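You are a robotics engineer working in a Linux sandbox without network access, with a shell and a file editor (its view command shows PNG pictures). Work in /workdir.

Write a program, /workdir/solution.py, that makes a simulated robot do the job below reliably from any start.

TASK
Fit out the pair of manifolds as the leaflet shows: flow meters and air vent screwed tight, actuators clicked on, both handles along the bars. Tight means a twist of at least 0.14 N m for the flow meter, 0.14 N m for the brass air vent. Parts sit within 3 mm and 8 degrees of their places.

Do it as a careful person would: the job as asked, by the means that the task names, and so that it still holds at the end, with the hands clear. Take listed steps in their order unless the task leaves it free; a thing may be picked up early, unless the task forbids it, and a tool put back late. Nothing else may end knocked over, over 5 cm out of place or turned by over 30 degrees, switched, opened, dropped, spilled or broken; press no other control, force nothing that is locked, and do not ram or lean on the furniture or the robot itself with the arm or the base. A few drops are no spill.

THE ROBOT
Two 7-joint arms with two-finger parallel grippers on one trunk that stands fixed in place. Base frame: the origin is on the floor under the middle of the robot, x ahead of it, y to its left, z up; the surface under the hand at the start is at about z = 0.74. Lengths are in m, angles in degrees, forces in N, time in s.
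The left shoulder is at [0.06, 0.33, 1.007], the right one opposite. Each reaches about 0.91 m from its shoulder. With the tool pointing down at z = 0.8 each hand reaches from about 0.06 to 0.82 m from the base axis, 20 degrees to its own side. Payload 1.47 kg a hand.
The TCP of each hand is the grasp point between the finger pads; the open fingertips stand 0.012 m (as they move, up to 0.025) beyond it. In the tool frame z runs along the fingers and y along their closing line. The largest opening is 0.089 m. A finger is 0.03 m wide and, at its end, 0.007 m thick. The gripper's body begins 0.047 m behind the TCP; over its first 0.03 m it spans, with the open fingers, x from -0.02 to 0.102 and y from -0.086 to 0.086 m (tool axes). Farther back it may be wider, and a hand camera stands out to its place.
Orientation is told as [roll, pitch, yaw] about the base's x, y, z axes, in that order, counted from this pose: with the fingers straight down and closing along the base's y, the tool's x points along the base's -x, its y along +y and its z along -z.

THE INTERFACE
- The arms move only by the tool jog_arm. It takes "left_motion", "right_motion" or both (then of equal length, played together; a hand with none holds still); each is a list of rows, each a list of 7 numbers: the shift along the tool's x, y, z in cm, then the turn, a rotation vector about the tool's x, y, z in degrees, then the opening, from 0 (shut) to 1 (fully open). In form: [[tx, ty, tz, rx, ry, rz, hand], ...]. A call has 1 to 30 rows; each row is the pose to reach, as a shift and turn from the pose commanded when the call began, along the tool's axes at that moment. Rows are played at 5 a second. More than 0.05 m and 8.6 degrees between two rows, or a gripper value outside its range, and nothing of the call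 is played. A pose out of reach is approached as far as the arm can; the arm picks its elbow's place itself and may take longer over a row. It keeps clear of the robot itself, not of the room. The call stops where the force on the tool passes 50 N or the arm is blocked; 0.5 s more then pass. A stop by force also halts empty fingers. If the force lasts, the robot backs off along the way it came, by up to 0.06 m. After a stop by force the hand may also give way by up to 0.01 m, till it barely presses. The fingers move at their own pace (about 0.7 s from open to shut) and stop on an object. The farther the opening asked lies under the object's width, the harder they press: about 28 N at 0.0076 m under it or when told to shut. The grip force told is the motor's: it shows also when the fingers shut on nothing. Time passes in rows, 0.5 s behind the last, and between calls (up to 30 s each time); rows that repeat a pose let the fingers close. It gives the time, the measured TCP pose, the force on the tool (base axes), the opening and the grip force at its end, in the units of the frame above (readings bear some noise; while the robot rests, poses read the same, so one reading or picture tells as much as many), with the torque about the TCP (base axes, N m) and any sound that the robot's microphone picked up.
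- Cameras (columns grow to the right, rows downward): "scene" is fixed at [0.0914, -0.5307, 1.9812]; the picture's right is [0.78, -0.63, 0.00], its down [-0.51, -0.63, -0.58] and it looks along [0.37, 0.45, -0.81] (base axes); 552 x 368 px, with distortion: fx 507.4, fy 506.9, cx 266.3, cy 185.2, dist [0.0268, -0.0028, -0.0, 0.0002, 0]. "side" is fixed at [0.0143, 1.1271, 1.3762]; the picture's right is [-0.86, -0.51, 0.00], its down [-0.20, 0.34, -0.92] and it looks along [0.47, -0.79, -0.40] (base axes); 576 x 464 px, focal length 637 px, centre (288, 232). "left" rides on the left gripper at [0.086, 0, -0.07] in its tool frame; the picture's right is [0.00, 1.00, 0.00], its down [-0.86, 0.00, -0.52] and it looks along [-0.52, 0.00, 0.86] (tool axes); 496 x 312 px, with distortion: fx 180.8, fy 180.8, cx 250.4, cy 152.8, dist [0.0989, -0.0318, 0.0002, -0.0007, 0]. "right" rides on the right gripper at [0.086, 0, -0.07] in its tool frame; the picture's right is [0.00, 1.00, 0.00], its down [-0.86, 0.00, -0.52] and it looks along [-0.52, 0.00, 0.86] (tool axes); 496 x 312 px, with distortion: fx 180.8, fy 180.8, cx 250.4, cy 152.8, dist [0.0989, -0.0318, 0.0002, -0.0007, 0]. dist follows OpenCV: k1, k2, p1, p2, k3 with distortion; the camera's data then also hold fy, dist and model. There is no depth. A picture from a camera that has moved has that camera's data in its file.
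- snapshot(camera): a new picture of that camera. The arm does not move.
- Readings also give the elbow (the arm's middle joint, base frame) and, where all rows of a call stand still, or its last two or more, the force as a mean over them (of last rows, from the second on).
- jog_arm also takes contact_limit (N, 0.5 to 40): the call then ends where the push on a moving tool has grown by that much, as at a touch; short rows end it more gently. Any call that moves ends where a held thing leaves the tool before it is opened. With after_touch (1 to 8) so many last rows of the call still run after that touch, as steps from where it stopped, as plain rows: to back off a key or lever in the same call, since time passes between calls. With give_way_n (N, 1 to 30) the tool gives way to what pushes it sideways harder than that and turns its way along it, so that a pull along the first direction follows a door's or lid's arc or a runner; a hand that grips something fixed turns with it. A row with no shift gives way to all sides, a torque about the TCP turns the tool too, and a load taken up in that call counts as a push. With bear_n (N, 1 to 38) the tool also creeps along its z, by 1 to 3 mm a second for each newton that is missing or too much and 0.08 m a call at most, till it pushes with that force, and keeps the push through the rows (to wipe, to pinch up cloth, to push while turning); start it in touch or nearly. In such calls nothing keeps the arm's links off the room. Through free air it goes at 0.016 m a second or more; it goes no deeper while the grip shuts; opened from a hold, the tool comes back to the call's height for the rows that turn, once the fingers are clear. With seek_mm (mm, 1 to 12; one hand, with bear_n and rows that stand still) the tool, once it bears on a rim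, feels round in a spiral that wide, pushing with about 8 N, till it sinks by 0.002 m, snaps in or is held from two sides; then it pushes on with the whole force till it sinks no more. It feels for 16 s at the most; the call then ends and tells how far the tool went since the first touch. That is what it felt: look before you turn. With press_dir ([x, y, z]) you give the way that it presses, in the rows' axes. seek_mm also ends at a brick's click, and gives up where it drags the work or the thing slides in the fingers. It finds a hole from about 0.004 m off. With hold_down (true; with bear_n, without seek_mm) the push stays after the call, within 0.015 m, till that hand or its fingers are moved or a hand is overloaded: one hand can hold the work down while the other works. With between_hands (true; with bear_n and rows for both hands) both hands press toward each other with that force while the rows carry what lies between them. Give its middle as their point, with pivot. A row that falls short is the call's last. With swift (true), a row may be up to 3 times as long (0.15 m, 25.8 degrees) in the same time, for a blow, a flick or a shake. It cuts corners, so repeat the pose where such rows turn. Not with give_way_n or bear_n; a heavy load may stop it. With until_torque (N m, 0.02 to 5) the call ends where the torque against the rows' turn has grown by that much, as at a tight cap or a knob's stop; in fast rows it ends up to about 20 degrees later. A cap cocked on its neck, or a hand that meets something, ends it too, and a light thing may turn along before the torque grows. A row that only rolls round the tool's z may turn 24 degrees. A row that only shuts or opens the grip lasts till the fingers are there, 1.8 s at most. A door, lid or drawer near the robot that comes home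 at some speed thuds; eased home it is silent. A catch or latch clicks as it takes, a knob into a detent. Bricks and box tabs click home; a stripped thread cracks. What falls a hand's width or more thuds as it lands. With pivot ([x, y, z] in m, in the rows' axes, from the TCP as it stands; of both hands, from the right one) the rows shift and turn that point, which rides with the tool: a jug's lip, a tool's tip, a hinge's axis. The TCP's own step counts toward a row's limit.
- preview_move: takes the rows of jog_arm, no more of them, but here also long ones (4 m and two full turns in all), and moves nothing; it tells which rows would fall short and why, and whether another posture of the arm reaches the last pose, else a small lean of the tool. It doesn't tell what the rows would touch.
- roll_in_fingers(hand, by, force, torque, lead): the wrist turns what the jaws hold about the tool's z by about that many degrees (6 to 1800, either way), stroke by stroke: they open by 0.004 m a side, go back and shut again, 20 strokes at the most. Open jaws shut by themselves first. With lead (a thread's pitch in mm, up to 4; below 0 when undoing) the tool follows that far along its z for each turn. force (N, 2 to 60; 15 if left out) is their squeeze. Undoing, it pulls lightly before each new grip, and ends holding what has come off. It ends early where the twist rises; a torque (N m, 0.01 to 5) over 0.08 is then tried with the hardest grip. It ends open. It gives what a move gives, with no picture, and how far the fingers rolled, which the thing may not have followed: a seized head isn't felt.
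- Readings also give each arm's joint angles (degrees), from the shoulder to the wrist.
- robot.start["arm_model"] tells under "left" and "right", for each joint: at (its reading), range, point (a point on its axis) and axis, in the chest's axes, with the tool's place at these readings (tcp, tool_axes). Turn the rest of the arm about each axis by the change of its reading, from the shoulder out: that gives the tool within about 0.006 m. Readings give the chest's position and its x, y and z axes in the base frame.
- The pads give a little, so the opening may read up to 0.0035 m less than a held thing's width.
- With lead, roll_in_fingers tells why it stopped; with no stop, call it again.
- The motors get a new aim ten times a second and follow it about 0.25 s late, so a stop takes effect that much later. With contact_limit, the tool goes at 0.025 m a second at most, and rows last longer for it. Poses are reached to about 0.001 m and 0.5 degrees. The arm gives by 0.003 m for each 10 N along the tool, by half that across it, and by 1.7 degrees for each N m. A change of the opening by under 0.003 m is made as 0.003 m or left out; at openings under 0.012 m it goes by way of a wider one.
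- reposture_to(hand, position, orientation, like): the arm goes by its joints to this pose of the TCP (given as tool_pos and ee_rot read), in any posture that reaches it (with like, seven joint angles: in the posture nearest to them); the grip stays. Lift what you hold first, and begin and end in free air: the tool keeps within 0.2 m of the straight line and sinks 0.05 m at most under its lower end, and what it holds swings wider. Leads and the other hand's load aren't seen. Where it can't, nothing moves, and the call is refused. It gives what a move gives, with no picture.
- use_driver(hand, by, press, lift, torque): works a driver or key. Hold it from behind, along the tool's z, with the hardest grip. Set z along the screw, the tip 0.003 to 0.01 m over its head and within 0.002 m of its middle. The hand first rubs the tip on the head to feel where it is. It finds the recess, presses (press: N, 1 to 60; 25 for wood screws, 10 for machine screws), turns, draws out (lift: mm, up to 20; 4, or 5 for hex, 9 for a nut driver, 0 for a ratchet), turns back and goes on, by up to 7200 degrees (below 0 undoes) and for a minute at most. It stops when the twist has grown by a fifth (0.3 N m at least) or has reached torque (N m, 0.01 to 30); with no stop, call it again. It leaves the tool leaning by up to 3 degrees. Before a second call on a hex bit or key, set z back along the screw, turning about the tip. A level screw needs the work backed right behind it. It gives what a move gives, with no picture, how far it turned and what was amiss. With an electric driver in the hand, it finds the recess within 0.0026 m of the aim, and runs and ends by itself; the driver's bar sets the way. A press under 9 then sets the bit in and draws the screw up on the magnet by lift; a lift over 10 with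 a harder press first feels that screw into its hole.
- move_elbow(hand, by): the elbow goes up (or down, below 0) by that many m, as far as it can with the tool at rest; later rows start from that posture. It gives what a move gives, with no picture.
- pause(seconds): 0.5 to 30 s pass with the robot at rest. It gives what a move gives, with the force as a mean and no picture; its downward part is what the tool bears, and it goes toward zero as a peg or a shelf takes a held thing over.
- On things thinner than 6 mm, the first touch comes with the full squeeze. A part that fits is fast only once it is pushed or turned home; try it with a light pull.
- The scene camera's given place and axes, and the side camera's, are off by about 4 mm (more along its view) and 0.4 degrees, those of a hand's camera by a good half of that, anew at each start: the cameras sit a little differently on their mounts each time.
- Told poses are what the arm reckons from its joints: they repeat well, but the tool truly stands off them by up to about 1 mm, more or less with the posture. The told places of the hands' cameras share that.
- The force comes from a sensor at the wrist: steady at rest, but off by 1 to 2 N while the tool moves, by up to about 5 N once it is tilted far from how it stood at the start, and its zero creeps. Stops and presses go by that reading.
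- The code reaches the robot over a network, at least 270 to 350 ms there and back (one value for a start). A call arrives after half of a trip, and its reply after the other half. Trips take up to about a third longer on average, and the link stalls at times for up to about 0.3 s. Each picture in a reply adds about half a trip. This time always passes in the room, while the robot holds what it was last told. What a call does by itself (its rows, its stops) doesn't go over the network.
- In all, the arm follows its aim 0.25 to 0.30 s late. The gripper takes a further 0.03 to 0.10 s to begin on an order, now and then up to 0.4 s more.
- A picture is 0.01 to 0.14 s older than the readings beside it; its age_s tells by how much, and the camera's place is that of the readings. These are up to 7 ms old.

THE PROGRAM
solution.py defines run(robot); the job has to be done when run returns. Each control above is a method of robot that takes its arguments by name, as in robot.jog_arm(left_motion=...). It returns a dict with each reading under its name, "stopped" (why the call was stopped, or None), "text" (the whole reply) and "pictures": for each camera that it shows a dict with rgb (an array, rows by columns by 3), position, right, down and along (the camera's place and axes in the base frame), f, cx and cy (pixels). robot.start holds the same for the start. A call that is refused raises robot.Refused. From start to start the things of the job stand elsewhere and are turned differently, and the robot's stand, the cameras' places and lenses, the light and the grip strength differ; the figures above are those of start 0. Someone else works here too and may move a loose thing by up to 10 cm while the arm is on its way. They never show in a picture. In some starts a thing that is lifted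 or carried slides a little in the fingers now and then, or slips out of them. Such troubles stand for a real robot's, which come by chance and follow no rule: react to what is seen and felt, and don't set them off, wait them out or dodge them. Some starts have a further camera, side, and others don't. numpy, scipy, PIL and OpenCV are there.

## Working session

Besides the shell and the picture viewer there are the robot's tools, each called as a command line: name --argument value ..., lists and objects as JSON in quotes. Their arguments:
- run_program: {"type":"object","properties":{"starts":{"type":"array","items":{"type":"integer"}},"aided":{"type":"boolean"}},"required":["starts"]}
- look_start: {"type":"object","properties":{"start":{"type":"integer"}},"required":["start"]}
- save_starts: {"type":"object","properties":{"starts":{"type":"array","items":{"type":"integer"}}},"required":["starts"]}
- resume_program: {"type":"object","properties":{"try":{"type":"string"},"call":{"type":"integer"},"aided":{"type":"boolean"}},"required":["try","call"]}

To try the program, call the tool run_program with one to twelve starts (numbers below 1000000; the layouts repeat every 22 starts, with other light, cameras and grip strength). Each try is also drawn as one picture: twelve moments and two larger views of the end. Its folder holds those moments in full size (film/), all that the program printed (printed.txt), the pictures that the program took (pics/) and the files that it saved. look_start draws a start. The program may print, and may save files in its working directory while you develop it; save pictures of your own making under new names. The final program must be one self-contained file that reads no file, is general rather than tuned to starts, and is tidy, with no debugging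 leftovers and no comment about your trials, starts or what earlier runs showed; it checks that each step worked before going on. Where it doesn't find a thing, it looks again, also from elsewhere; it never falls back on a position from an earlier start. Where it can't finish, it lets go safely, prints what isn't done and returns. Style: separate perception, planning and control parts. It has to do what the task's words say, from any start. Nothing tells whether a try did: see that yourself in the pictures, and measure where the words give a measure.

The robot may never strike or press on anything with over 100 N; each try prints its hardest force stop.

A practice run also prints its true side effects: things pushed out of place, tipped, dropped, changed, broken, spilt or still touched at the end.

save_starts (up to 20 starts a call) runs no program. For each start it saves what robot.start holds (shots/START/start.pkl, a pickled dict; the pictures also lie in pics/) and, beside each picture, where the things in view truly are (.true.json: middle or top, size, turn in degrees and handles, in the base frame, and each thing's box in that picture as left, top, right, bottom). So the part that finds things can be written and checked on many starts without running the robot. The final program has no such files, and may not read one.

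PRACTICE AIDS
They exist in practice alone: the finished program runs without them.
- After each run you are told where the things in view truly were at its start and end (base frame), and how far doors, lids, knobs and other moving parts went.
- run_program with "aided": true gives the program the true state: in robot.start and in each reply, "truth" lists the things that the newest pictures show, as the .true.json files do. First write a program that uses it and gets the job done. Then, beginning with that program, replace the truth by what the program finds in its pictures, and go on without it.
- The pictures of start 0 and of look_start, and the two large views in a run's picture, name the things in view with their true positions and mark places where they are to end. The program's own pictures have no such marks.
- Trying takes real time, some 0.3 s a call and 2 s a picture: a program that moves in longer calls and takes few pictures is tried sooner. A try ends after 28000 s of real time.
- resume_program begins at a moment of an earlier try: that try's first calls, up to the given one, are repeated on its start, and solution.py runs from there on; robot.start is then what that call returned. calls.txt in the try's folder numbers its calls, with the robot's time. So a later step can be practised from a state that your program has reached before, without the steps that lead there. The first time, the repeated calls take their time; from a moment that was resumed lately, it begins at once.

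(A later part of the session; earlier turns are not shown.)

run_program --starts '[3]' --aided true

```text
start 3: the program ran to its end; ended at 45 s after 39 calls; force stops 0; side effects: none; picture: runs/004_start3/film.png
truly, at the start (base frame, m): red lock ring middle [0.702, 0.297, 0.747], turned -68.0 degrees; red lock ring middle [0.727, 0.386, 0.747], turned -93.0 degrees; red lock ring middle [0.807, 0.293, 0.747], turned -73.0 degrees; red lock ring middle [0.882, 0.276, 0.747], turned -88.0 degrees; red thermometer middle [0.665, -0.321, 0.764], turned -88.0 degrees; red butterfly handle middle [0.538, 0.385, 0.752], turned -41.0 degrees; blue thermometer middle [0.663, -0.251, 0.764], turned -88.0 degrees; blue butterfly handle middle [0.675, 0.474, 0.752], turned -3.0 degrees; flow meter middle [0.528, -0.255, 0.785], turned -88.0 degrees; valve actuator middle [0.527, 0.228, 0.766], turned -89.0 degrees; flow meter middle [0.593, -0.253, 0.785], turned -73.0 degrees; valve actuator middle [0.544, 0.297, 0.766], turned -79.0 degrees; flow meter middle [0.53, -0.325, 0.785], turned -58.0 degrees; valve actuator middle [0.629, 0.29, 0.766], turned -104.0 degrees; flow meter middle [0.595, -0.323, 0.785], turned -43.0 degrees; valve actuator middle [0.647, 0.373, 0.766], turned -82.0 degrees
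truly, at the end (base frame, m): red lock ring middle [0.702, 0.297, 0.747], turned -68.0 degrees; red lock ring middle [0.727, 0.386, 0.747], turned -93.0 degrees; red lock ring middle [0.807, 0.293, 0.747], turned -73.0 degrees; red lock ring middle [0.882, 0.276, 0.747], turned -88.0 degrees; red thermometer middle [0.665, -0.321, 0.764], turned -88.0 degrees; red butterfly handle middle [0.538, 0.385, 0.752], turned -41.0 degrees; blue thermometer middle [0.663, -0.251, 0.764], turned -88.0 degrees; blue butterfly handle middle [0.675, 0.474, 0.752], turned -3.0 degrees; flow meter middle [0.528, -0.255, 0.785], turned -88.0 degrees; valve actuator middle [0.527, 0.228, 0.766], turned -89.0 degrees; flow meter middle [0.593, -0.253, 0.785], turned -73.0 degrees; valve actuator middle [0.544, 0.297, 0.766], turned -79.0 degrees; flow meter middle [0.53, -0.325, 0.785], turned -58.0 degrees; valve actuator middle [0.629, 0.29, 0.766], turned -104.0 degrees; flow meter middle [0.595, -0.323, 0.785], turned -43.0 degrees; valve actuator middle [0.647, 0.373, 0.766], turned -82.0 degrees
-8.01, 3.171, 0.0, 6.7, 0.0, 1.0])} real 0.9 []
    time: 27.9
    right_tool_pos: [0.5993, 0.0003, 0.9294]
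    right_ee_rot: [0.1, -0.1, 0.2]
    right_ft_force: [0.0, 0.4, 0.4]
    right_wrist_torque: [-0.06, 0.01, -0.01]
    right_opening: 0.0887
    right_grasp_force: 0.1
    right_joint angles: [33.7, 34.1, -3.2, 75.9, 1.9, 70.0, -149.8]
    right joints allow a turn about the tool's z of: [350.0, -30.0]
>> jog_arm {'right_motion': (4, [-0.028, -12.03, -0.081, 0.1, 0.1, 0.2, 1.0])} real 0.9 []
    time: 30.0
    right_tool_pos: [0.5996, -0.1186, 0.9298]
    right_ee_rot: [0.1, 0.1, 0.4]
    right_ft_force: [0.0, 1.1, 0.2]
    right_wrist_torque: [-0.13, 0.02, 0.01]
    right_opening: 0.0887
    right_grasp_force: 0.1
    right_joint angles: [27.0, 22.9, -6.8, 93.2, 3.1, 64.1, -161.0]
    right joints allow a turn about the tool's z of: [360.0, -20.0]
>> jog_arm {'right_motion': (7, [-9.22, 25.796, 0.009, 0.1, -0.1, 0.4, 1.0])} real 1.2 []
    time: 32.7
    right_tool_pos: [0.6565, 0.0386, 0.9291]
    right_ee_rot: [0.0, 0.1, -0.2]
    right_ft_force: [0.3, -0.1, 0.4]
    right_wrist_torque: [0.02, 0.05, -0.01]
    right_opening: 0.0887
    right_grasp_force: 0.0
    right_joint angles: [32.0, 67.2, -2.0, 18.4, 2.0, 94.5, -148.4]
    right hand out of reach, approached as far as the arm can: row 5 (row 5: the arm is stretched; short by 0.027 m and 0.0 degrees)
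    right joints allow a turn about the tool's z of: [330.0, -30.0]
>> jog_arm {'right_motion': (2, [-3.363, -3.848, -0.096, 0.0, -0.1, -0.2, 1.0])} real 0.6 []
    time: 34.2
    right_tool_pos: [0.6654, 0.0258, 0.929]
    right_ee_rot: [0.1, 0.1, -0.1]
    right_ft_force: [0.0, 0.7, -0.1]
    right_wrist_torque: [-0.1, 0.02, 0.0]
    right_opening: 0.0887
    right_grasp_force: 0.1
    right_joint angles: [30.8, 65.5, -1.9, 21.6, 1.9, 93.0, -149.8]
    right hand out of reach, approached as far as the arm can: row 1 (row 1: the arm is stretched; short by 0.009 m and 0.0 degrees)
    right joints allow a turn about the tool's z of: [330.0, -30.0]
>> jog_arm {'right_motion': (4, [-2.485, -14.575, -0.13, 0.1, -0.1, -0.1, 1.0])} real 1.0 []
    time: 36.4
    right_tool_pos: [0.6893, -0.1201, 0.93]
    right_ee_rot: [0.2, 0.2, -0.1]
    right_ft_force: [-0.4, 0.7, 0.4]
    right_wrist_torque: [-0.1, -0.04, 0.0]
    right_opening: 0.0887
    right_grasp_force: 0.1
    right_joint angles: [17.3, 42.6, 1.8, 61.8, -1.0, 75.7, -161.1]
    right joints allow a turn about the tool's z of: [360.0, -20.0]
```

```bash
cd /workdir; ls -R runs/004_start3 | head -80; cat runs/004_start3/printed.txt | cut -c1-1500 | head -170; cat runs/004_start3/calls.txt | cut -c1-200 | head
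```

```text
runs/004_start3:
a0.pkl
a1.pkl
calls.txt
film
film.png
l0.pkl
l1.pkl
l2.pkl
l3.pkl
l4.pkl
l5.pkl
m0.pkl
m1.pkl
m2.pkl
m3.pkl
m4.pkl
m5.pkl
p0.pkl
pics
printed.txt
r0.pkl
r1.pkl
s0.pkl
s1.pkl
solution.py

runs/004_start3/film:
00_0s.png
01_2s.png
02_8s.png
03_8s.png
04_15s.png
05_20s.png
06_26s.png
07_33s.png
08_39s.png
09_39s.png
10_45s.png
11_45s.png

runs/004_start3/pics:
000_left.json
000_left.png
000_right.json
000_right.png
000_scene.json
000_scene.png
000_side.json
000_side.png
002_scene.json
002_scene.png
003_side.json
003_side.png
005_right.json
005_right.png
007_right.json
007_right.png
010_right.json
010_right.png
012_right.json
012_right.png
015_right.json
015_right.png
017_right.json
017_right.png
020_right.json
020_right.png
022_right.json
022_right.png
026_right.json
026_right.png
028_right.json
028_right.png
030_right.json
030_right.png
033_right.json
033_right.png
035_right.json
035_right.png
['Refused', '__class__', '__delattr__', '__dict__', '__dir__', '__doc__', '__eq__', '__firstlineno__', '__format__', '__ge__', '__getattr__', '__getattribute__', '__getstate__', '__gt__', '__hash__', '__init__', '__init_subclass__', '__le__', '__lt__', '__module__', '__ne__', '__new__', '__reduce__', '__reduce_ex__', '__repr__', '__setattr__', '__sizeof__', '__static_attributes__', '__str__', '__subclasshook__', '__weakref__', '_answer', '_n', 'start']
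[{'name': 'red lock ring', 'centre': [0.702, 0.297, 0.747], 'size': [0.032, 0.032, 0.015], 'yaw': -68.0, 'tilt': 0, 'foot_top_z': [0.74, 0.755]}, {'name': 'red lock ring', 'centre': [0.727, 0.386, 0.747], 'size': [0.032, 0.032, 0.015], 'yaw': -93.0, 'tilt': 0, 'foot_top_z': [0.74, 0.755]}, {'name': 'red lock ring', 'centre': [0.807, 0.293, 0.747], 'size': [0.032, 0.032, 0.015], 'yaw': -73.0, 'tilt': 0, 'foot_top_z': [0.74, 0.755]}, {'name': 'red lock ring', 'centre': [0.882, 0.276, 0.747], 'size': [0.032, 0.032, 0.015], 'yaw': -88.0, 'tilt': 0, 'foot_top_z': [0.74, 0.755]}, {'name': 'red thermometer', 'centre': [0.665, -0.321, 0.764], 'size': [0.042, 0.042, 0.028], 'yaw': -88.0, 'tilt': 0, 'foot_top_z': [0.75, 0.778]}, {'name': 'red butterfly handle', 'centre': [0.538, 0.385, 0.752], 'size': [0.058, 0.02, 0.025], 'yaw': -41.0, 'tilt': 0, 'foot_top_z': [0.74, 0.765]}, {'name': 'blue thermometer', 'centre': [0.663, -0.251, 0.764], 'size': [0.042, 0.042, 0.028], 'yaw': -88.0, 'tilt': 0, 'foot_top_z': [0.75, 0.778]}, {'name': 'blue butterfly handle', 'centre': [0.675, 0.474, 0.752], 'size': [0.058, 0.02, 0.025], 'yaw': -3.0, 'tilt': 0, 'foot_top_z': [0.74, 0.765]}, {'name': 'flow meter', 'centre': [0.528, -0.255, 0.785], 'size': [0.027, 0.031, 0.069], 'yaw': -88.0, 'tilt': 0, 'foot_top_z': [0.751, 0.82]}, {'name': 'valve actuator', 'centre': [0.527, 0.228, 0.766], 'size': [0.042, 0.042, 0.052], 'yaw': -89.0, 'tilt': 0, 'foot_top_z': [0.74, 0.792]}, {'name': 'flow meter', 'centre'
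/workdir/runs/004_start3 ['.link', 'solution.py', 'printed.txt', 'pics']
>> jog_arm {'left_motion': (6, [-3.385, 19.854, 2.24, 0.0, 0.0, 0.1, 1.0])} real 1.0 []
    time: 1.9
    left_tool_pos: [0.4498, 0.4003, 1.0505]
    left_ee_rot: [-0.1, 0.0, 0.0]
    left_ft_force: [-0.1, -0.3, 0.3]
    left_wrist_torque: [0.03, -0.02, 0.0]
    left_opening: 0.0887
    left_grasp_force: 0.0
    left_joint angles: [73.5, -45.8, -58.8, 117.0, -37.7, 90.8, -156.1]
    right_tool_pos: [0.4533, -0.0947, 1.0325]
    right_ee_rot: [0.0, 0.0, 0.0]
    right_ft_force: [-0.1, 0.2, 0.2]
    right_wrist_torque: [-0.03, 0.0, 0.02]
    right_opening: 0.0887
    right_grasp_force: 0.1
    right_joint angles: [30.6, -4.0, 0.3, 110.7, 0.0, 73.3, -149.1]
    left joints allow a turn about the tool's z of: [40.0, -360.0]
>> jog_arm {'right_motion': (5, [-16.67, 9.47, 3.25, 0.0, 0.0, 0.0, 1.0])} real 1.0 []
    time: 4.7
    left_tool_pos: [0.4497, 0.4004, 1.0505]
    left_ee_rot: [0.1, -0.1, 0.0]
    left_ft_force: [-0.1, -0.5, -0.1]
    left_wrist_torque: [0.07, -0.02, 0.0]
    left_opening: 0.0887
    left_grasp_force: 0.0
    left_joint angles: [73.4, -45.8, -58.7, 117.1, -37.8, 90.8, -156.1]
    right_tool_pos: [0.6197, 0.0007, 1.0005]
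    right_ee_rot: [0.0, 0.1, 0.0]
    right_ft_force: [-0.3, 0.1, 1.1]
    right_wrist_torque: [-0.02, -0.05, 0.0]
    right_opening: 0.0887
    right_grasp_force: 0.1
    right_joint angles: [29.8, 39.4, 1.3, 55.6, -0.8, 85.1, -149.1]
    right joints allow a turn about the tool's z of: [340.0, -30.0]
>> jog_arm {'right_motion': (5, [-4.034, -0.07, 2.043, 0.0, -30.1, 0.0, 1.0])} real 1.0 []
    time: 7.2
    right_tool_pos: [0.66, -0.0009, 0.9796]
    right_ee_rot: [0.2, -30.1, -0.1]
    right_ft_force: [-0.1, -0.4, -0.1]
    right_wrist_torque: [0.05, 0.0, 0.03]
    right_opening: 0.0887
    right_grasp_force: 0.0
    right_joint angles: [37.1, 24.7, -5.9, 92.2, -20.8, 39.1, -134.2]
    right joints allow a turn about the tool's z of: [350.0, -50.0]
>> jog_arm {'right_motion': (4, [-6.956, -9.91, 3.952, 0.154, 5.1, -0.08, 1.0])} real 1.3 []
    time: 10.3
    right_tool_pos: [0.7401, -0.0989, 0.9805]
    right_ee_rot: [-0.1, -25.0, 0.0]
    right_ft_force: [0.3, -0.6, 0.0]
    right_wrist_torque: [0.09, 0.07, 0.04]
    right_opening: 0.0887
    right_grasp_force: 0.0
    right_joint angles: [24.1, 32.9, -4.4, 78.0, -8.8, 46.0, -154.2]
    right joints allow a turn about the tool's z of: [360.0, -30.0]
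>> jog_arm {'right_motion': (3, [0.03, 9.89, 0.024, -0.1, 0.0, -0.0, 1.0])} real 0.8 []
    time: 12.2
    right_tool_pos: [0.7402, -0.0015, 0.981]
    right_ee_rot: [-0.2, -25.0, -0.1]
    right_ft_force: [0.3, -1.1, 0.4]
    right_wrist_torque: [0.12, 0.04, 0.04]
    right_opening: 0.0887
    right_grasp_force: 0.1
    right_joint angles: [31.0, 44.1, -3.8, 59.2, -11.4, 55.2, -146.3]
    right joints allow a turn about the tool's z of: [340.0, -30.0]
>> jog_arm {'right_motion': (3, [0.076, 10.15, 0.039, -0.242, -0.0, -0.091, 1.0])} real 1.1 []
    time: 14.5
    right_tool_pos: [0.7382, 0.0676, 0.9792]
    right_ee_rot: [0.0, -25.3, 0.1]
    right_ft_force: [-0.2, -0.3, -0.3]
    right_wrist_torque: [0.03, -0.04, 0.02]
    right_opening: 0.0887
    right_grasp_force: 0.0
    right_joint angles: [35.0, 66.5, -4.1, 19.6, -10.5, 72.9, -144.8]
    right hand out of reach, approached as far as the arm can: row 3 (row 3: the arm is stretched; short by 0.034 m and 0.0 degrees)
    right joints allow a turn about the tool's z of: [330.0, -30.0]
>> jog_arm {'right_motion': (6, [-8.964, -16.769, -6.912, 0.042, 0.3, 0.091, 1.0])} real 1.6 []
    time: 17.9
    right_tool_pos: [0.7835, -0.0833, 1.0673]
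    right_ee_rot: [-0.1, -24.9, 0.2]
    right_ft_force: [0.2, 0.1, 0.3]
    right_wrist_torque: [-0.02, 0.04, 0.0]
    right_opening: 0.0887
    right_grasp_force: 0.1
    right_joint angles: [22.5, 56.8, -5.0, 22.8, -4.5, 77.0, -159.4]
    right hand out of reach, approached as far as the arm can: row 6 (row 6: the arm is stretched; short by 0.023 m and 0.0 degrees)
    right joints allow a turn about the tool's z of: [340.0, -10.0]
>> jog_arm {'right_motion': (3, [-1.151, 8.326, -0.881, -0.016, -0.1, 0.181, 1.0])} real 0.7 []
    time: 19.5
    right_tool_pos: [0.7827, -0.0811, 1.0673]
    right_ee_rot: [-0.1, -24.9, 0.2]
    right_ft_force: [-0.2, -0.6, -0.1]
    right_wrist_torque: [0.07, -0.03, 0.03]
    right_opening: 0.0887
    right_grasp_force: 0.1
    right_joint angles: [22.6, 58.4, -5.0, 19.9, -4.5, 78.4, -159.3]
    right hand out of reach, approached as far as the arm can: row 1 (row 1: the arm is stretched; short by 0.026 m and 0.0 degrees)
    right joints allow a turn about the tool's z of: [340.0, -10.0]
>> jog_arm {'right_motion': (5, [-1.254, 18.106, -0.85, -0.016, -0.1, 0.181, 1.0])} real 0.7 []
    time: 21.1
    right_tool_pos: [0.7821, -0.0783, 1.0668]
    right_ee_rot: [-0.1, -25.0, 0.2]
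    right_ft_force: [0.0, -0.2, 0.2]
    right_wrist_torque: [0.03, 0.02, 0.01]
    right_opening: 0.0887
    right_grasp_force: 0.0
    right_joint angles: [22.9, 58.0, -5.1, 20.8, -4.5, 77.9, -159.0]
    right hand out of reach, approached as far as the arm can: row 1 (row 1: the arm is stretched; short by 0.034 m and 0.0 degrees)
    right joints allow a turn about the tool's z of: [340.0, -10.0]
>> jog_arm {'right_motion': (8, [20.766, 20.452, 5.56, 0.374, 23.1, -0.018, 1.0])} real 1.3 []
    time: 25.7
    right_tool_pos: [0.6474, 0.0801, 0.9675]
    right_ee_rot: [0.0, -6.7, 0.0]
    right_ft_force: [0.1, 0.0, 0.4]
    right_wrist_torque: [0.01, 0.02, 0.0]
    right_opening: 0.0887
    right_grasp_force: 0.0
    right_joint angles: [37.4, 60.4, -4.7, 26.1, 0.2, 88.2, -144.8]
    right hand out of reach, approached as far as the arm can: row 6 (row 6: the arm is stretched; short by 0.011 m and 1.0 degrees)
    right joints allow a turn about the tool's z of: [320.0, -30.0]
>> jog_arm {'right_motion': (3, [5.145, -8.01, 3.171, 0.0, 6.7, 0.0, 1.0])} real 0.9 []
    time: 27.9
    right_tool_pos: [0.5993, 0.0003, 0.9294]
    right_ee_rot: [0.1, -0.1, 0.2]
    right_ft_force: [0.0, 0.4, 0.4]
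    right_wrist_torque: [-0.06, 0.01, -0.01]
    right_opening: 0.0887
    right_grasp_force: 0.1
    right_joint angles: [33.7, 34.1, -3.2, 75.9, 1.9, 70.0, -149.8]
    right joints allow a turn about the tool's z of: [350.0, -30.0]
>> jog_arm {'right_motion': (4, [-0.028, -12.03, -0.081, 0.1, 0.1, 0.2, 1.0])} real 0.9 []
    time: 30.0
    right_tool_pos: [0.5996, -0.1186, 0.9298]
    right_ee_rot: [0.1, 0.1, 0.4]
    right_ft_force: [0.0, 1.1, 0.2]
    right_wrist_torque: [-0.13, 0.02, 0.01]
    right_opening: 0.0887
    right_grasp_force: 0.1
    right_joint angles: [27.0, 22.9, -6.8, 93.2, 3.1, 64.1, -161.0]
    right joints allow a turn about the tool's z of: [360.0, -20.0]
>> jog_arm {'right_motion': (7, [-9.22, 25.796, 0.009, 0.1, -0.1, 0.4, 1.0])} real 1.2 []
    time: 32.7
    right_tool_pos: [0.6565, 0.0386, 0.9291]
    right_ee_rot: [0.0, 0.1, -0.2]
    right_ft_force: [0.3, -0.1, 0.4]
    right_wrist_torque: [0.02, 0.05, -0.01]
    right_opening: 0.0887
    right_grasp_force: 0.0
    right_joint angles: [32.0, 67.2, -2.0, 18.4, 2.0, 94.5, -148.4]
    right hand out of reach, approached as far as the arm can: row 5 (row 5: the arm is stretched; short by 0.027 m and 0.0 degrees)
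    right joints allow a turn about the tool's z of: [330.0, -30.0]
>> jog_arm {'right_motion': (2, [-3.363, -3.848, -0.096, 0.0, -0.1, -0.2, 1.0])} real 0.6 []
    time: 34.2
    right_tool_pos: [0.6654, 0.0258, 0.929]
    right_ee_rot: [0.1, 0.1, -0.1]
    right_ft_force: [0.0, 0.7, -0.1]
    right_wrist_torque: [-0.1, 0.02, 0.0]
    right_opening: 0.0887
    right_grasp_force: 0.1
    right_joint angles: [30.8, 65.5, -1.9, 21.6, 1.9, 93.0, -149.8]
    right hand out of reach, approached as far as the arm can: row 1 (row 1: the arm is stretched; short by 0.009 m and 0.0 degrees)
    right joints allow a turn about the tool's z of: [330.0, -30.0]
>> jog_arm {'right_motion': (4, [-2.485, -14.575, -0.13, 0.1, -0.1, -0.1, 1.0])} real 1.0 []
    time: 36.4
    right_tool_pos: [0.6893, -0.1201, 0.93]
    right_ee_rot: [0.2, 0.2, -0.1]
    right_ft_force: [-0.4, 0.7, 0.4]
    right_wrist_torque: [-0.1, -0.04, 0.0]
1 1.9 s jog_arm
2 2.2 s snapshot
3 2.7 s snapshot
4 4.7 s jog_arm
5 5.1 s snapshot
6 7.2 s jog_arm
7 7.7 s snapshot
8 10.3 s jog_arm
9 10.6 s snapshot
10 12.2 s jog_arm
```

View /workdir/runs/004_start3/film.png

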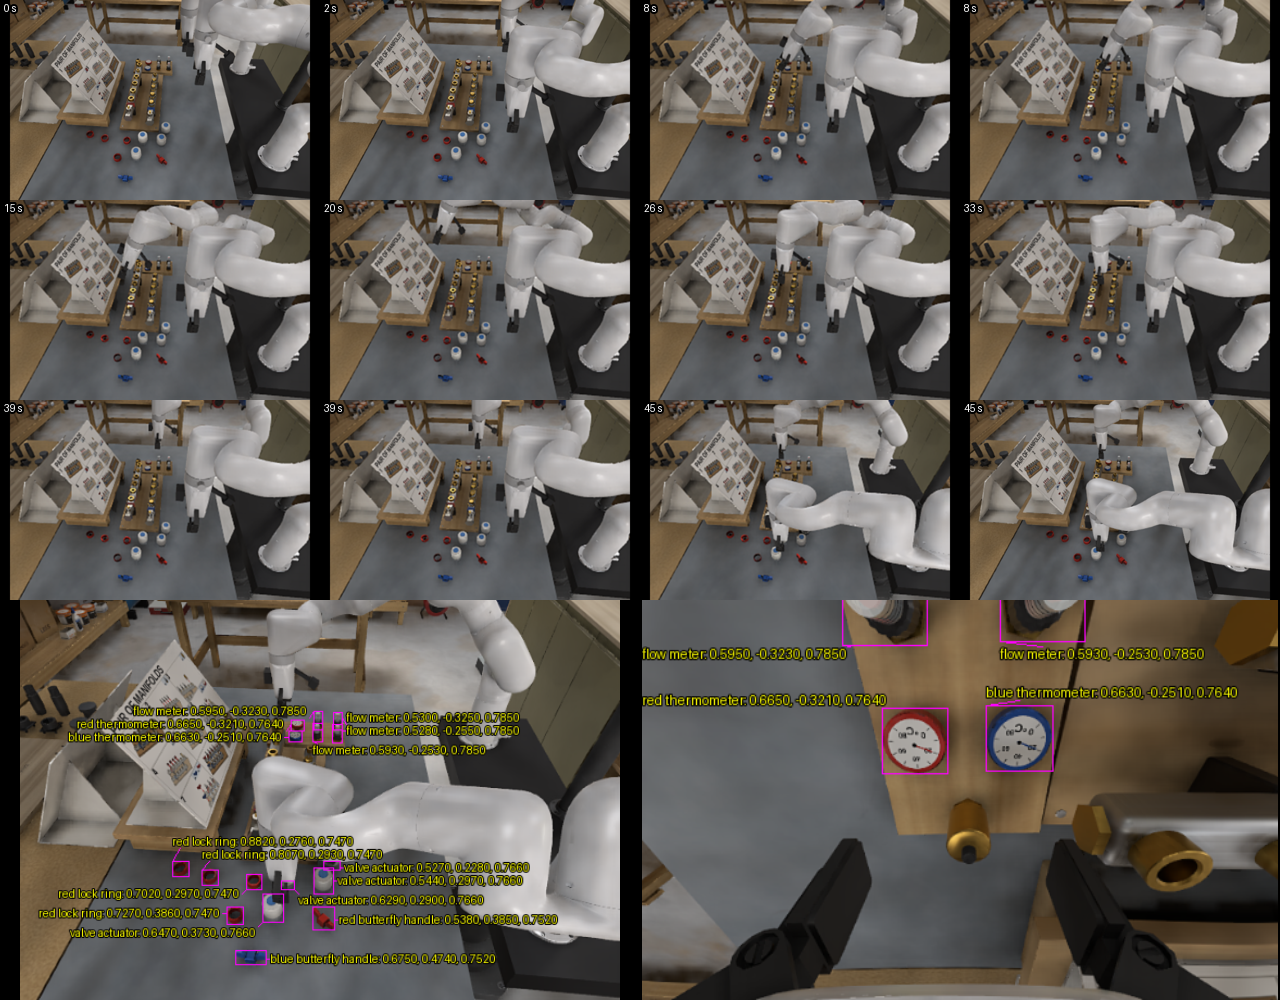

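```bash
cd /workdir; cat > dev/mont.py <<'E'
import sys,cv2,pickle,numpy as np
def load(f):
    if f.endswith('.pkl'):
        d=pickle.load(open(f,'rb')); d=d.get('pic',d)
        return cv2.cvtColor(d['rgb'],cv2.COLOR_RGB2BGR)
    return cv2.imread(f)
def mont(files,out,cols=2,sc=2,flip=False,crop=None):
    ims=[]
    for f in files:
        im=load(f) if isinstance(f,str) else f
        if crop: im=im[crop[1]:crop[3],crop[0]:crop[2]]
        if flip: im=im[::-1,::-1]
        im=cv2.resize(im,None,fx=sc,fy=sc,interpolation=cv2.INTER_CUBIC)
        if isinstance(f,str): cv2.putText(im,f.split('/')[-1][:-4],(4,16),0,0.5,(0,255,255),1)
        ims.append(im)
    H=max(i.shape[0] for i in ims);W=max(i.shape[1] for i in ims)
    ims=[np.pad(i,((0,H-i.shape[0]),(0,W-i.shape[1]),(0,0))) for i in ims]
    while len(ims)%cols: ims.append(np.zeros_like(ims[0]))
    cv2.imwrite(out,np.vstack([np.hstack(ims[i:i+cols]) for i in range(0,len(ims),cols)]))
if __name__=='__main__':
    import argparse
    a=argparse.ArgumentParser();a.add_argument('out');a.add_argument('f',nargs='+');a.add_argument('-c',type=int,default=2);a.add_argument('-s',type=float,default=2);a.add_argument('-r',action='store_true');a.add_argument('--crop',type=int,nargs=4)
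    a=a.parse_args(); mont(a.f,a.out,a.c,a.s,a.r,a.crop)
E
R=runs/004_start3; python3 dev/mont.py v/a.png $R/l{0,1,2,3}.pkl -r; python3 dev/mont.py v/b.png $R/m{0,1,2,3,5}.pkl $R/p0.pkl -r
```

```text
(no output)
```

View /workdir/v/a.png

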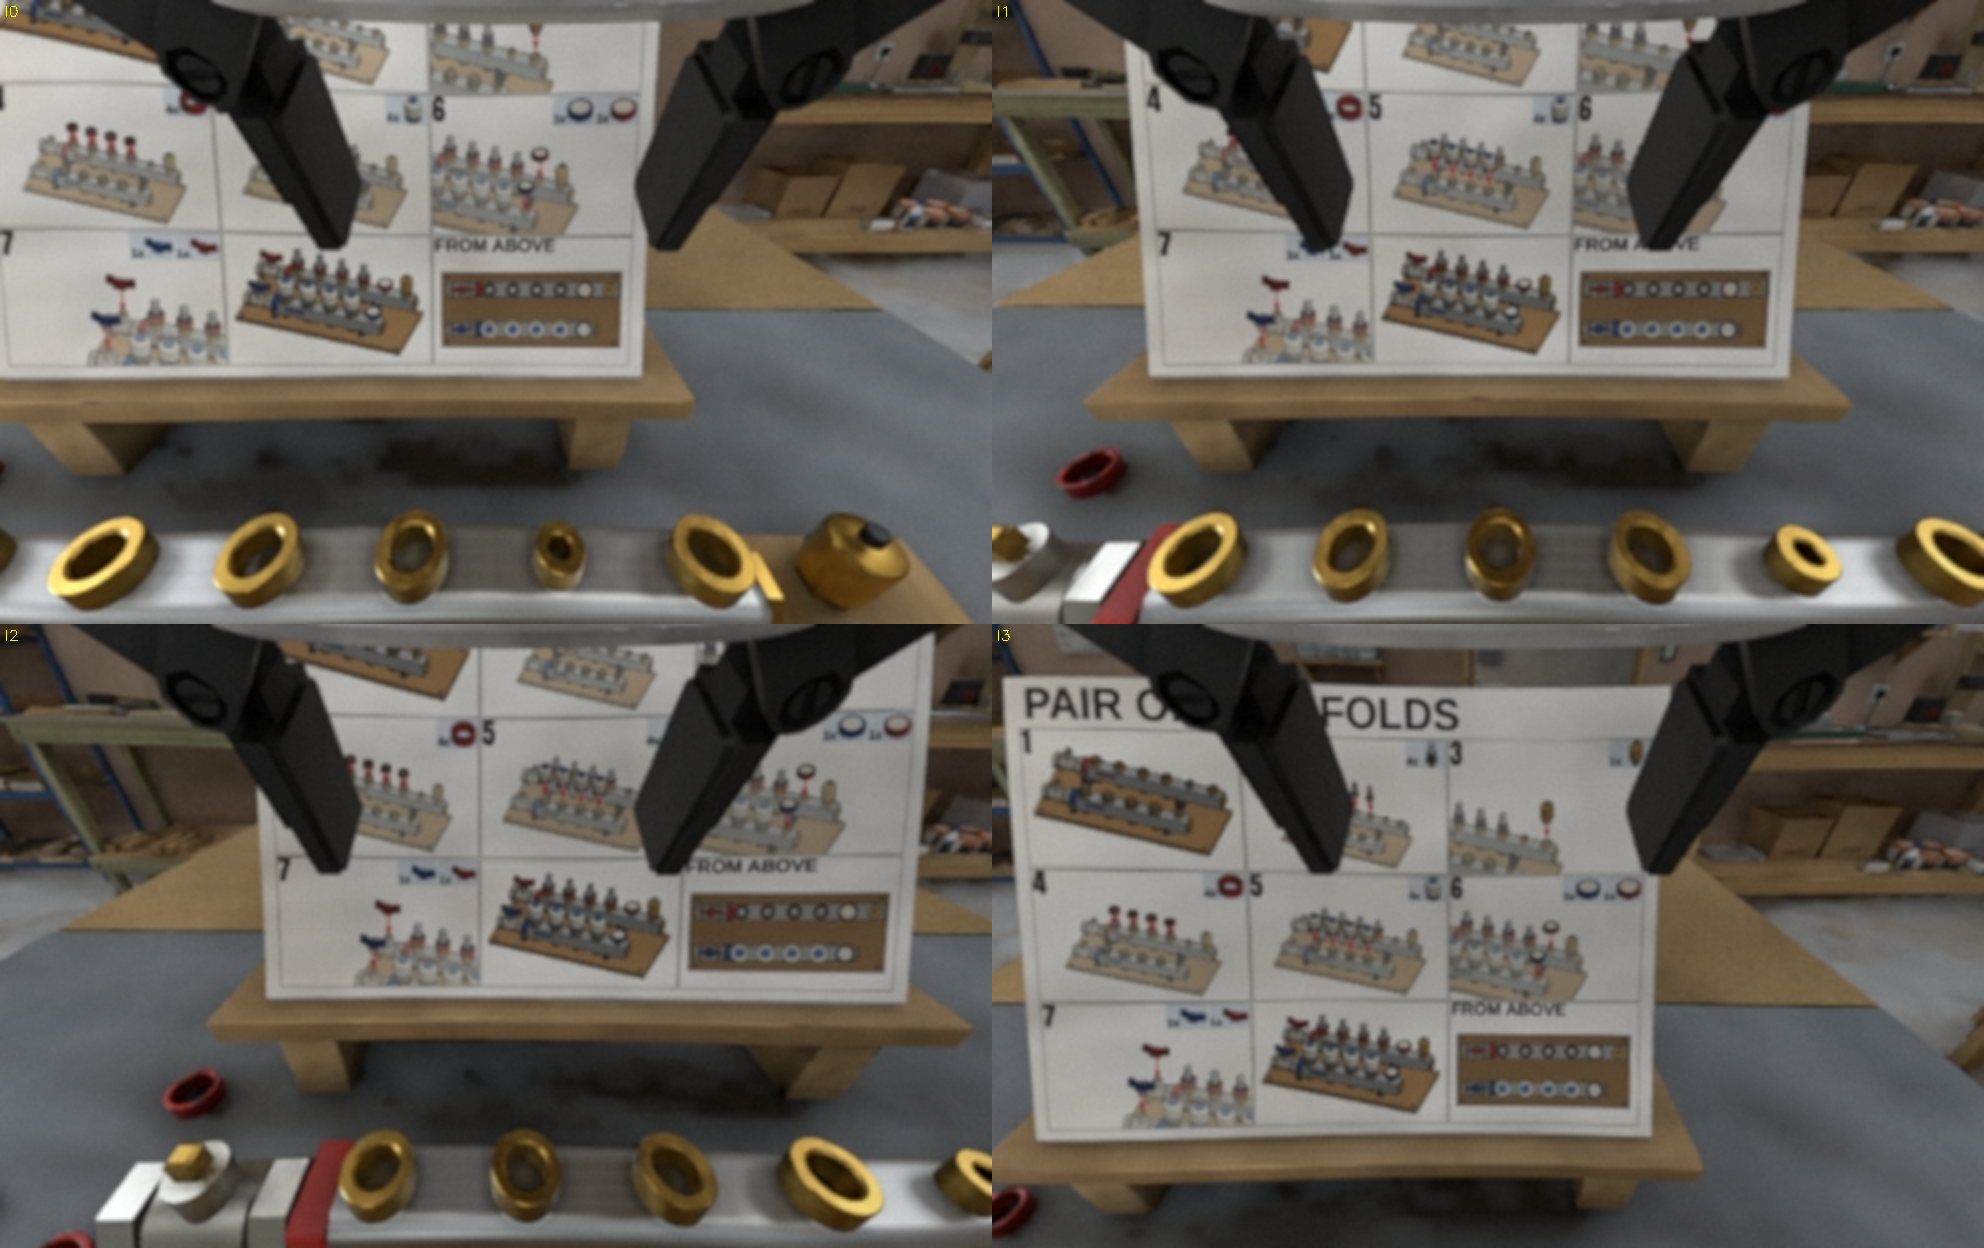

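View /workdir/v/b.png

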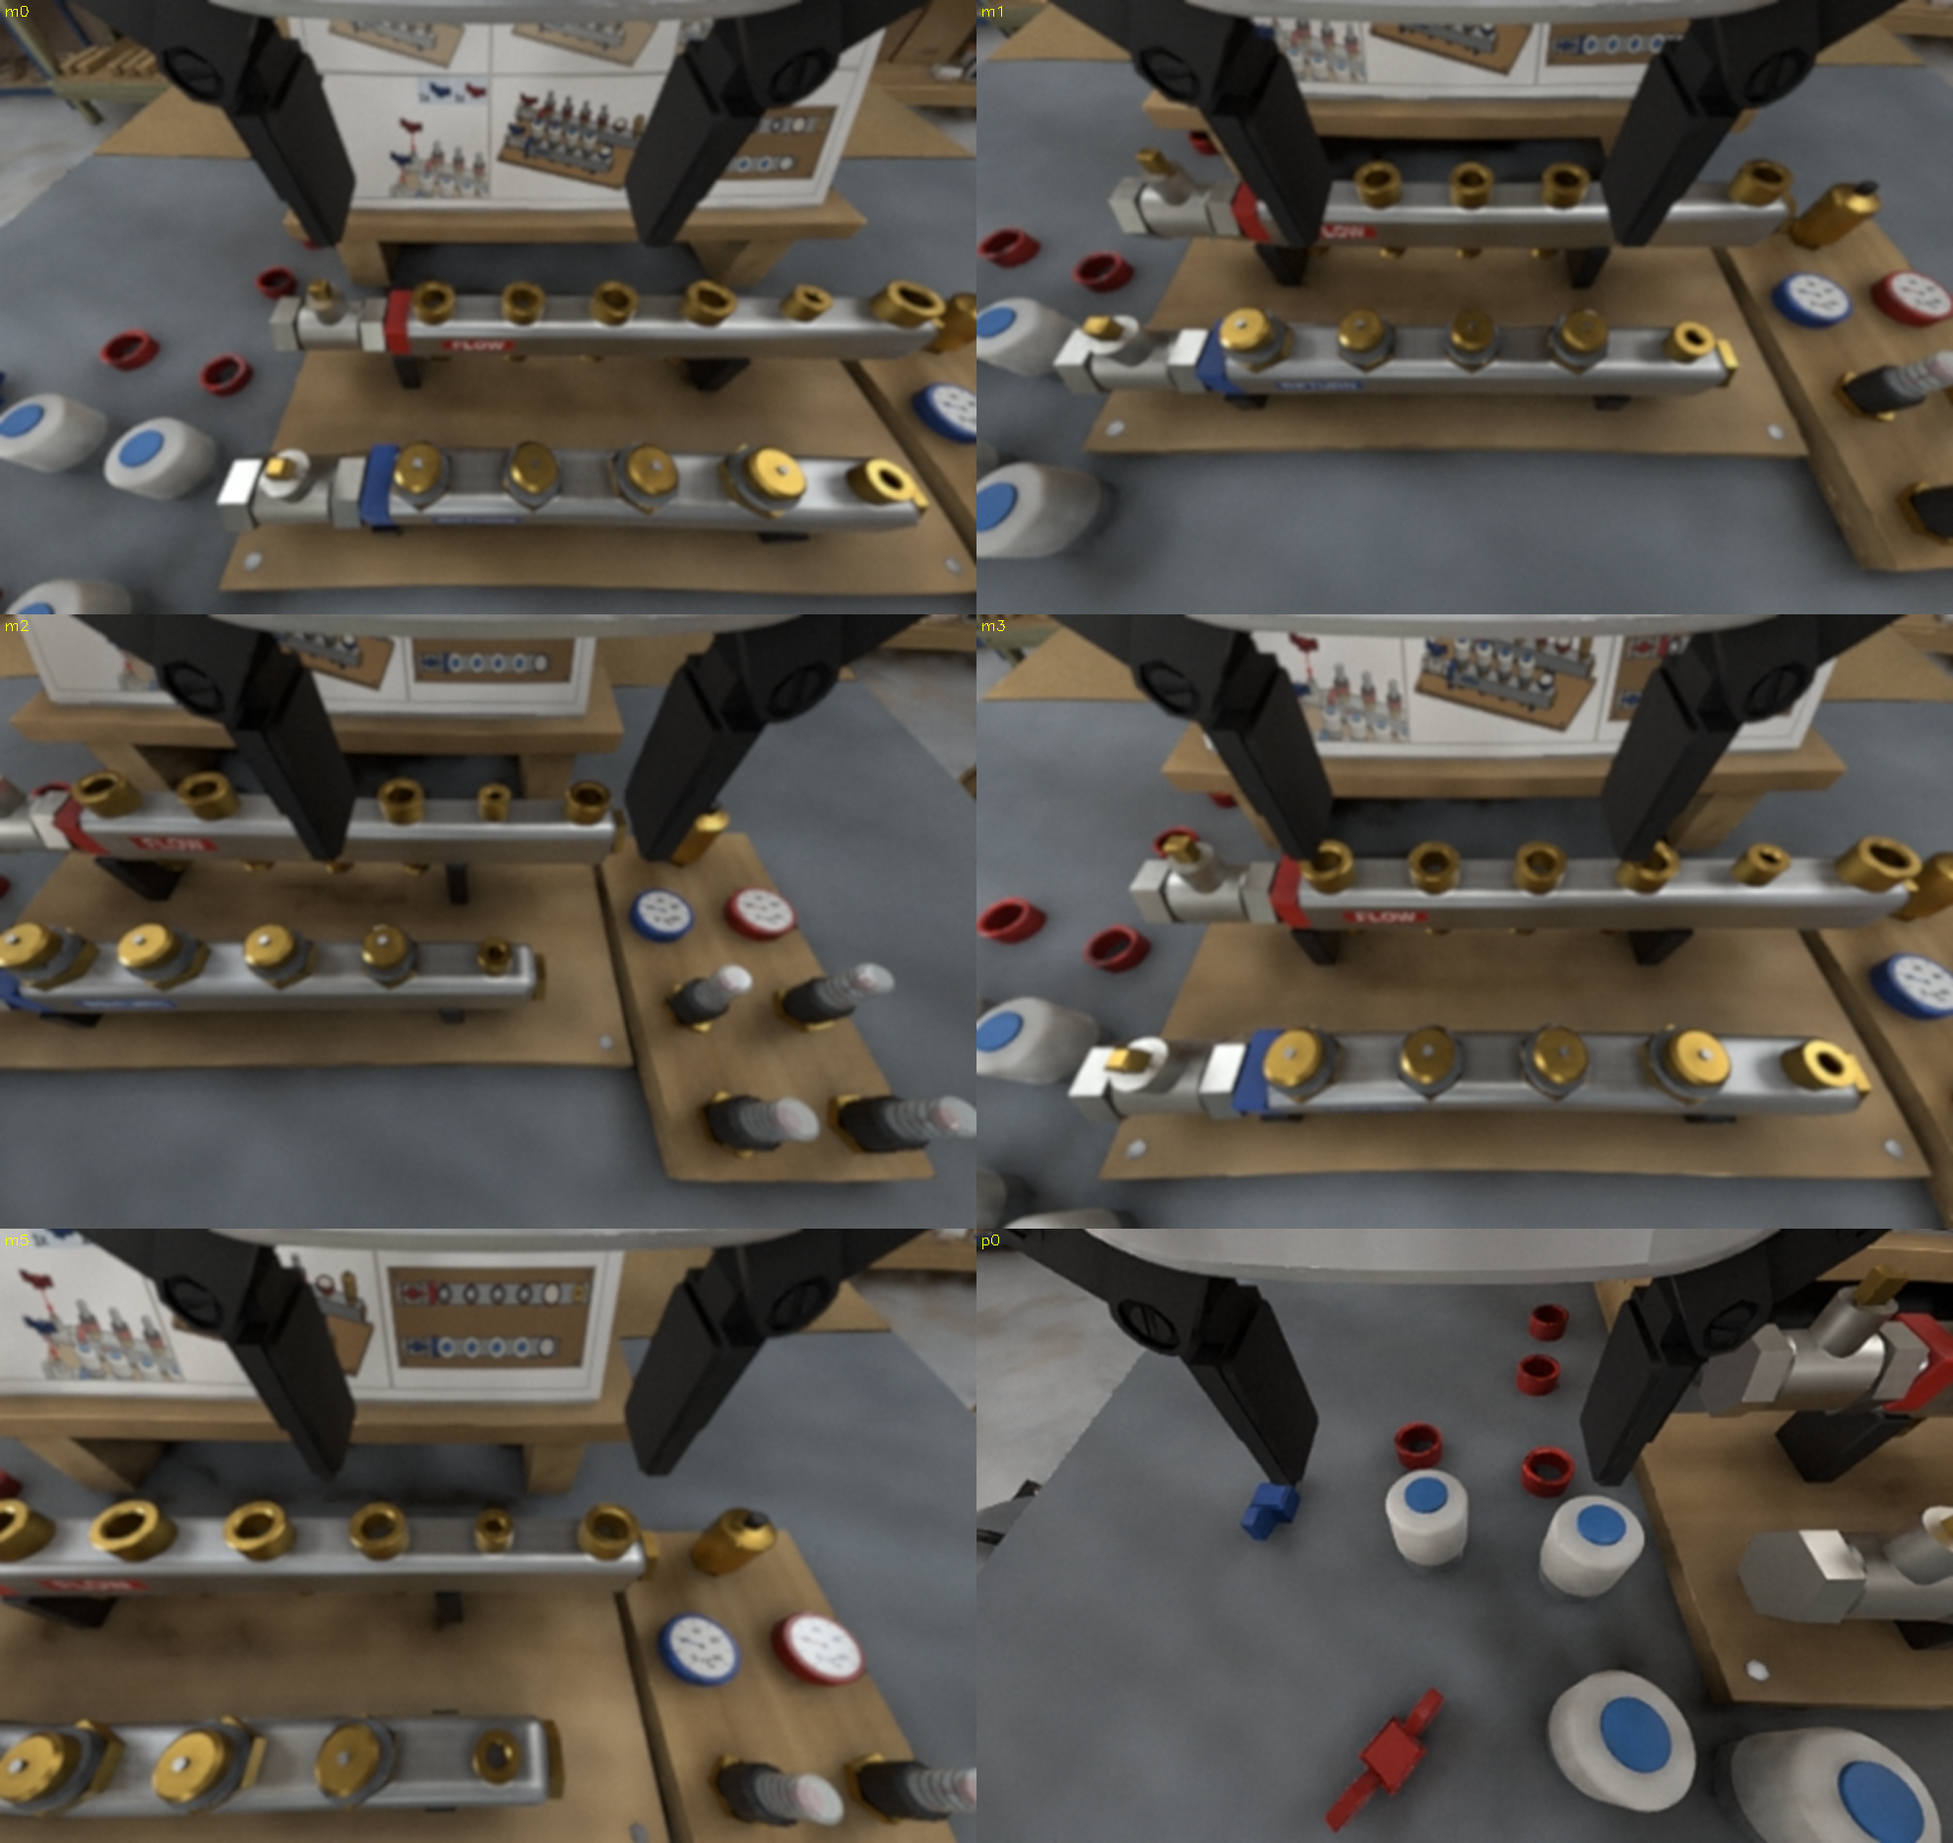

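```bash
cd /workdir; cat > dev/cam.py <<'E'
import numpy as np, cv2, pickle
class Cam:
    def __init__(s,p):
        s.rgb=p['rgb']; s.C=np.array(p['position'],float)
        M=np.array([p['right'],p['down'],p['along']],float)
        u,_,vt=np.linalg.svd(M); s.M=u@vt
        s.f=np.array([p['f'],p.get('fy',p['f'])]); s.c=np.array([p['cx'],p['cy']]); s.d=np.array(p.get('dist',[0]*5),float)
    def proj(s,X):
        q=(np.asarray(X)-s.C)@s.M.T
        x=q[...,0]/q[...,2]; y=q[...,1]/q[...,2]; r=x*x+y*y
        k1,k2,p1,p2,k3=s.d; rr=np.minimum(r,3.2)
        g=1+k1*rr+k2*rr*rr+k3*rr**3
        return np.stack([(x*g+2*p1*x*y+p2*(r+2*x*x))*s.f[0]+s.c[0],(y*g+p1*(r+2*y*y)+2*p2*x*y)*s.f[1]+s.c[1]],-1)
    def ray(s,uv):
        K=np.array([[s.f[0],0,s.c[0]],[0,s.f[1],s.c[1]],[0,0,1]])
        n=cv2.undistortPointsIter(np.array(uv,float).reshape(-1,1,2),K,s.d,None,None,(3,50,1e-9)).reshape(-1,2)
        d=np.c_[n,np.ones(len(n))]@s.M
        return d/np.linalg.norm(d,axis=1,keepdims=True)
    def onz(s,uv,z):
        d=s.ray(uv); return s.C+d*((z-s.C[2])/d[:,2:3])
    def ortho(s,z,x0,x1,y0,y1,res):
        xs=np.arange(x1,x0,-res); ys=np.arange(y1,y0,-res)
        X,Y=np.meshgrid(xs,ys,indexing='ij')
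        uv=s.proj(np.stack([X,Y,np.full_like(X,z)],-1)).astype(np.float32)
        return cv2.remap(s.rgb,uv[...,0],uv[...,1],cv2.INTER_CUBIC)
def L(f):
    d=pickle.load(open(f,'rb')); return Cam(d.get('pic',d))
def tri(obs):
    A=np.zeros((3,3));b=np.zeros(3)
    for c,uv in obs:
        d=c.ray([uv])[0];P=np.eye(3)-np.outer(d,d);A+=P;b+=P@c.C
    X=np.linalg.solve(A,b)
    return X,[np.round(c.proj(X)-uv,1).tolist() for c,uv in obs]
E
cat > /tmp/t.py <<'E'
import sys; sys.path.insert(0,'dev')
from cam import *
R='runs/004_start3/'
c={n:L(R+n+'.pkl') for n in ['m0','m1','m2','m3','m5','l0','l1','l2','l3','p0']}
# montage coordinates (flipped, x2)
off={'m0':(0,0),'m1':(992,0),'m2':(0,624),'m3':(992,624),'m5':(0,1248),'p0':(992,1248),'l0':(0,0),'l1':(992,0),'l2':(0,624),'l3':(992,624)}
def P(n,x,y): return c[n],np.array([495-((x-off[n][0])/2-0.25),311-((y-off[n][1])/2-0.25)])
F={
'seat1':[('m0',424,470),('m1',1261,328),('m3',1309,1069)],
'seat2':[('m0',543,470),('m1',1381,328),('m3',1449,1068),('m2',140,955),('m5',17,1794)],
'seat3':[('m0',667,472),('m1',1495,328),('m3',1590,1069),('m2',268,955),('m5',188,1792)],
'seat4':[('m0',795,478),('m1',1612,329),('m3',1730,1071),('m2',389,955),('m5',348,1786)],
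'pocketR':[('m0',905,486),('m1',1722,342),('m3',1858,1080),('m2',503,968),('m5',508,1782)],
'port1':[('m0',438,300),('l1',1195,552),('l2',375,1165)],
'port2':[('m0',531,300),('m1',1398,180),('m3',1456,874),('l0',98,553),('l1',1349,547),('l2',525,1164)],
'port3':[('m0',626,300),('m1',1495,180),('m3',1566,874),('l0',257,550),('l1',1501,545),('l2',678,1168)],
'port4':[('m0',724,300),('m1',1593,180),('m2',407,805),('m5',384,1545),('l0',412,546),('l1',1654,548),('l2',836,1175)],
'pocketF':[('m0',824,302),('m2',502,806),('m5',502,1546),('l0',562,546),('l1',1808,555)],
'vent':[('m0',926,302),('m1',1795,178),('m2',598,806),('m5',619,1547),('l0',716,549)],
'stemR':[('m0',279,472),('m1',1113,328),('m3',1134,1074)],
'stemF':[('m0',323,289),('m1',1164,157),('m3',1193,855),('l2',184,1155)],
'screw1':[('m0',257,569),('m1',1132,434),('m3',1154,1166)],
'screw2':[('m0',968,573),('m1',1803,438),('m3',1922,1166),('m2',615,1058)],
'standR':[('m0',880,222),('l0',692,400),('l1',1850,404),('l2',972,1027),('l3',1702,1163)],
'standL':[('m0',289,225),('l1',1085,398),('l2',208,1022)],
'leafBR':[('m0',836,205),('l0',642,374),('l1',1788,377),('l2',906,1002),('l3',1652,1135)],
'leafBL':[('l1',1149,375),('l2',267,997),('l3',1036,1139)],
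'venttop':[('m1',1896,189),('m5',768,1542),('l0',876,532)],
}
for k,o in F.items():
    X,e=tri([P(*a) for a in o]); print(k,np.round(X,4),e)
E
python3 /tmp/t.py
```

```text
seat1 [0.6071 0.1133 0.834 ] [[-0.1, 0.3], [0.8, -0.3], [-0.7, 0.2]]
seat2 [0.6065 0.0533 0.8353] [[-0.5, 0.0], [1.1, -0.3], [-0.4, 0.6], [-0.1, -0.3], [-0.3, 0.0]]
seat3 [ 0.6066 -0.0072  0.8349] [[-0.4, -0.3], [-0.3, -0.5], [0.4, 1.0], [-0.5, -0.4], [1.4, 0.4]]
seat4 [ 0.6066 -0.0666  0.8344] [[-0.2, 0.6], [0.7, -0.5], [-0.9, 0.4], [0.5, -0.6], [-0.4, 0.4]]
pocketR [ 0.6066 -0.1276  0.8214] [[-0.3, -0.3], [0.7, -0.2], [-0.3, 0.5], [-0.6, 0.2], [0.5, -0.3]]
port1 [0.7071 0.114  0.8472] [[-0.1, -0.4], [0.3, 0.9], [-0.3, -0.2]]
port2 [0.707  0.0535 0.8472] [[-0.0, -0.5], [0.6, 0.5], [0.2, 0.4], [-0.0, -0.7], [-1.1, 0.9], [-0.0, -0.4]]
port3 [ 0.7067 -0.0072  0.8476] [[-0.1, -0.5], [0.6, 0.1], [0.1, 0.7], [-0.4, -0.4], [-0.5, 0.5], [-0.2, -0.6]]
port4 [ 0.7071 -0.0676  0.8475] [[-0.4, -0.1], [1.0, 0.7], [-0.2, -0.4], [-0.1, -1.4], [-0.3, 0.3], [0.3, 0.9], [-0.7, 0.5]]
pocketF [ 0.7075 -0.1272  0.8463] [[-0.7, 0.7], [-0.2, -0.8], [0.0, -1.0], [1.1, 0.1], [0.2, 1.7]]
vent [ 0.7081 -0.1881  0.8451] [[-1.2, 0.5], [1.1, 0.9], [-0.4, -0.9], [-1.2, -0.3], [2.0, -0.5]]
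stemR [0.6075 0.1845 0.8332] [[-0.2, 0.0], [1.2, -0.3], [-1.2, 0.6]]
stemF [0.7073 0.1838 0.8582] [[0.5, 0.2], [0.2, 0.4], [-0.9, -0.4], [0.2, -0.4]]
screw1 [0.5751 0.2184 0.7563] [[0.0, 0.1], [-0.1, 0.0], [0.1, -0.2]]
screw2 [ 0.575  -0.2022  0.7533] [[-0.2, -0.3], [0.7, 0.3], [-0.4, 0.3], [-0.1, -0.3]]
standR [ 0.8047 -0.2315  0.8281] [[0.8, -0.4], [-0.6, 0.0], [-0.0, 1.2], [0.8, 0.4], [-0.5, -1.4]]
standL [0.8025 0.2462 0.8315] [[0.3, 0.5], [0.0, -1.1], [-0.3, 0.5]]
leafBR [ 0.8207 -0.2034  0.834 ] [[0.2, 0.0], [0.1, -0.7], [-0.4, 0.3], [0.0, 0.4], [-0.1, 0.1]]
leafBL [0.8187 0.2179 0.8372] [[-0.1, 0.1], [0.4, 0.3], [-0.3, -0.3]]
venttop [ 0.7328 -0.289   0.8131] [[0.3, 0.1], [-0.7, 0.2], [0.2, -0.5]]
```

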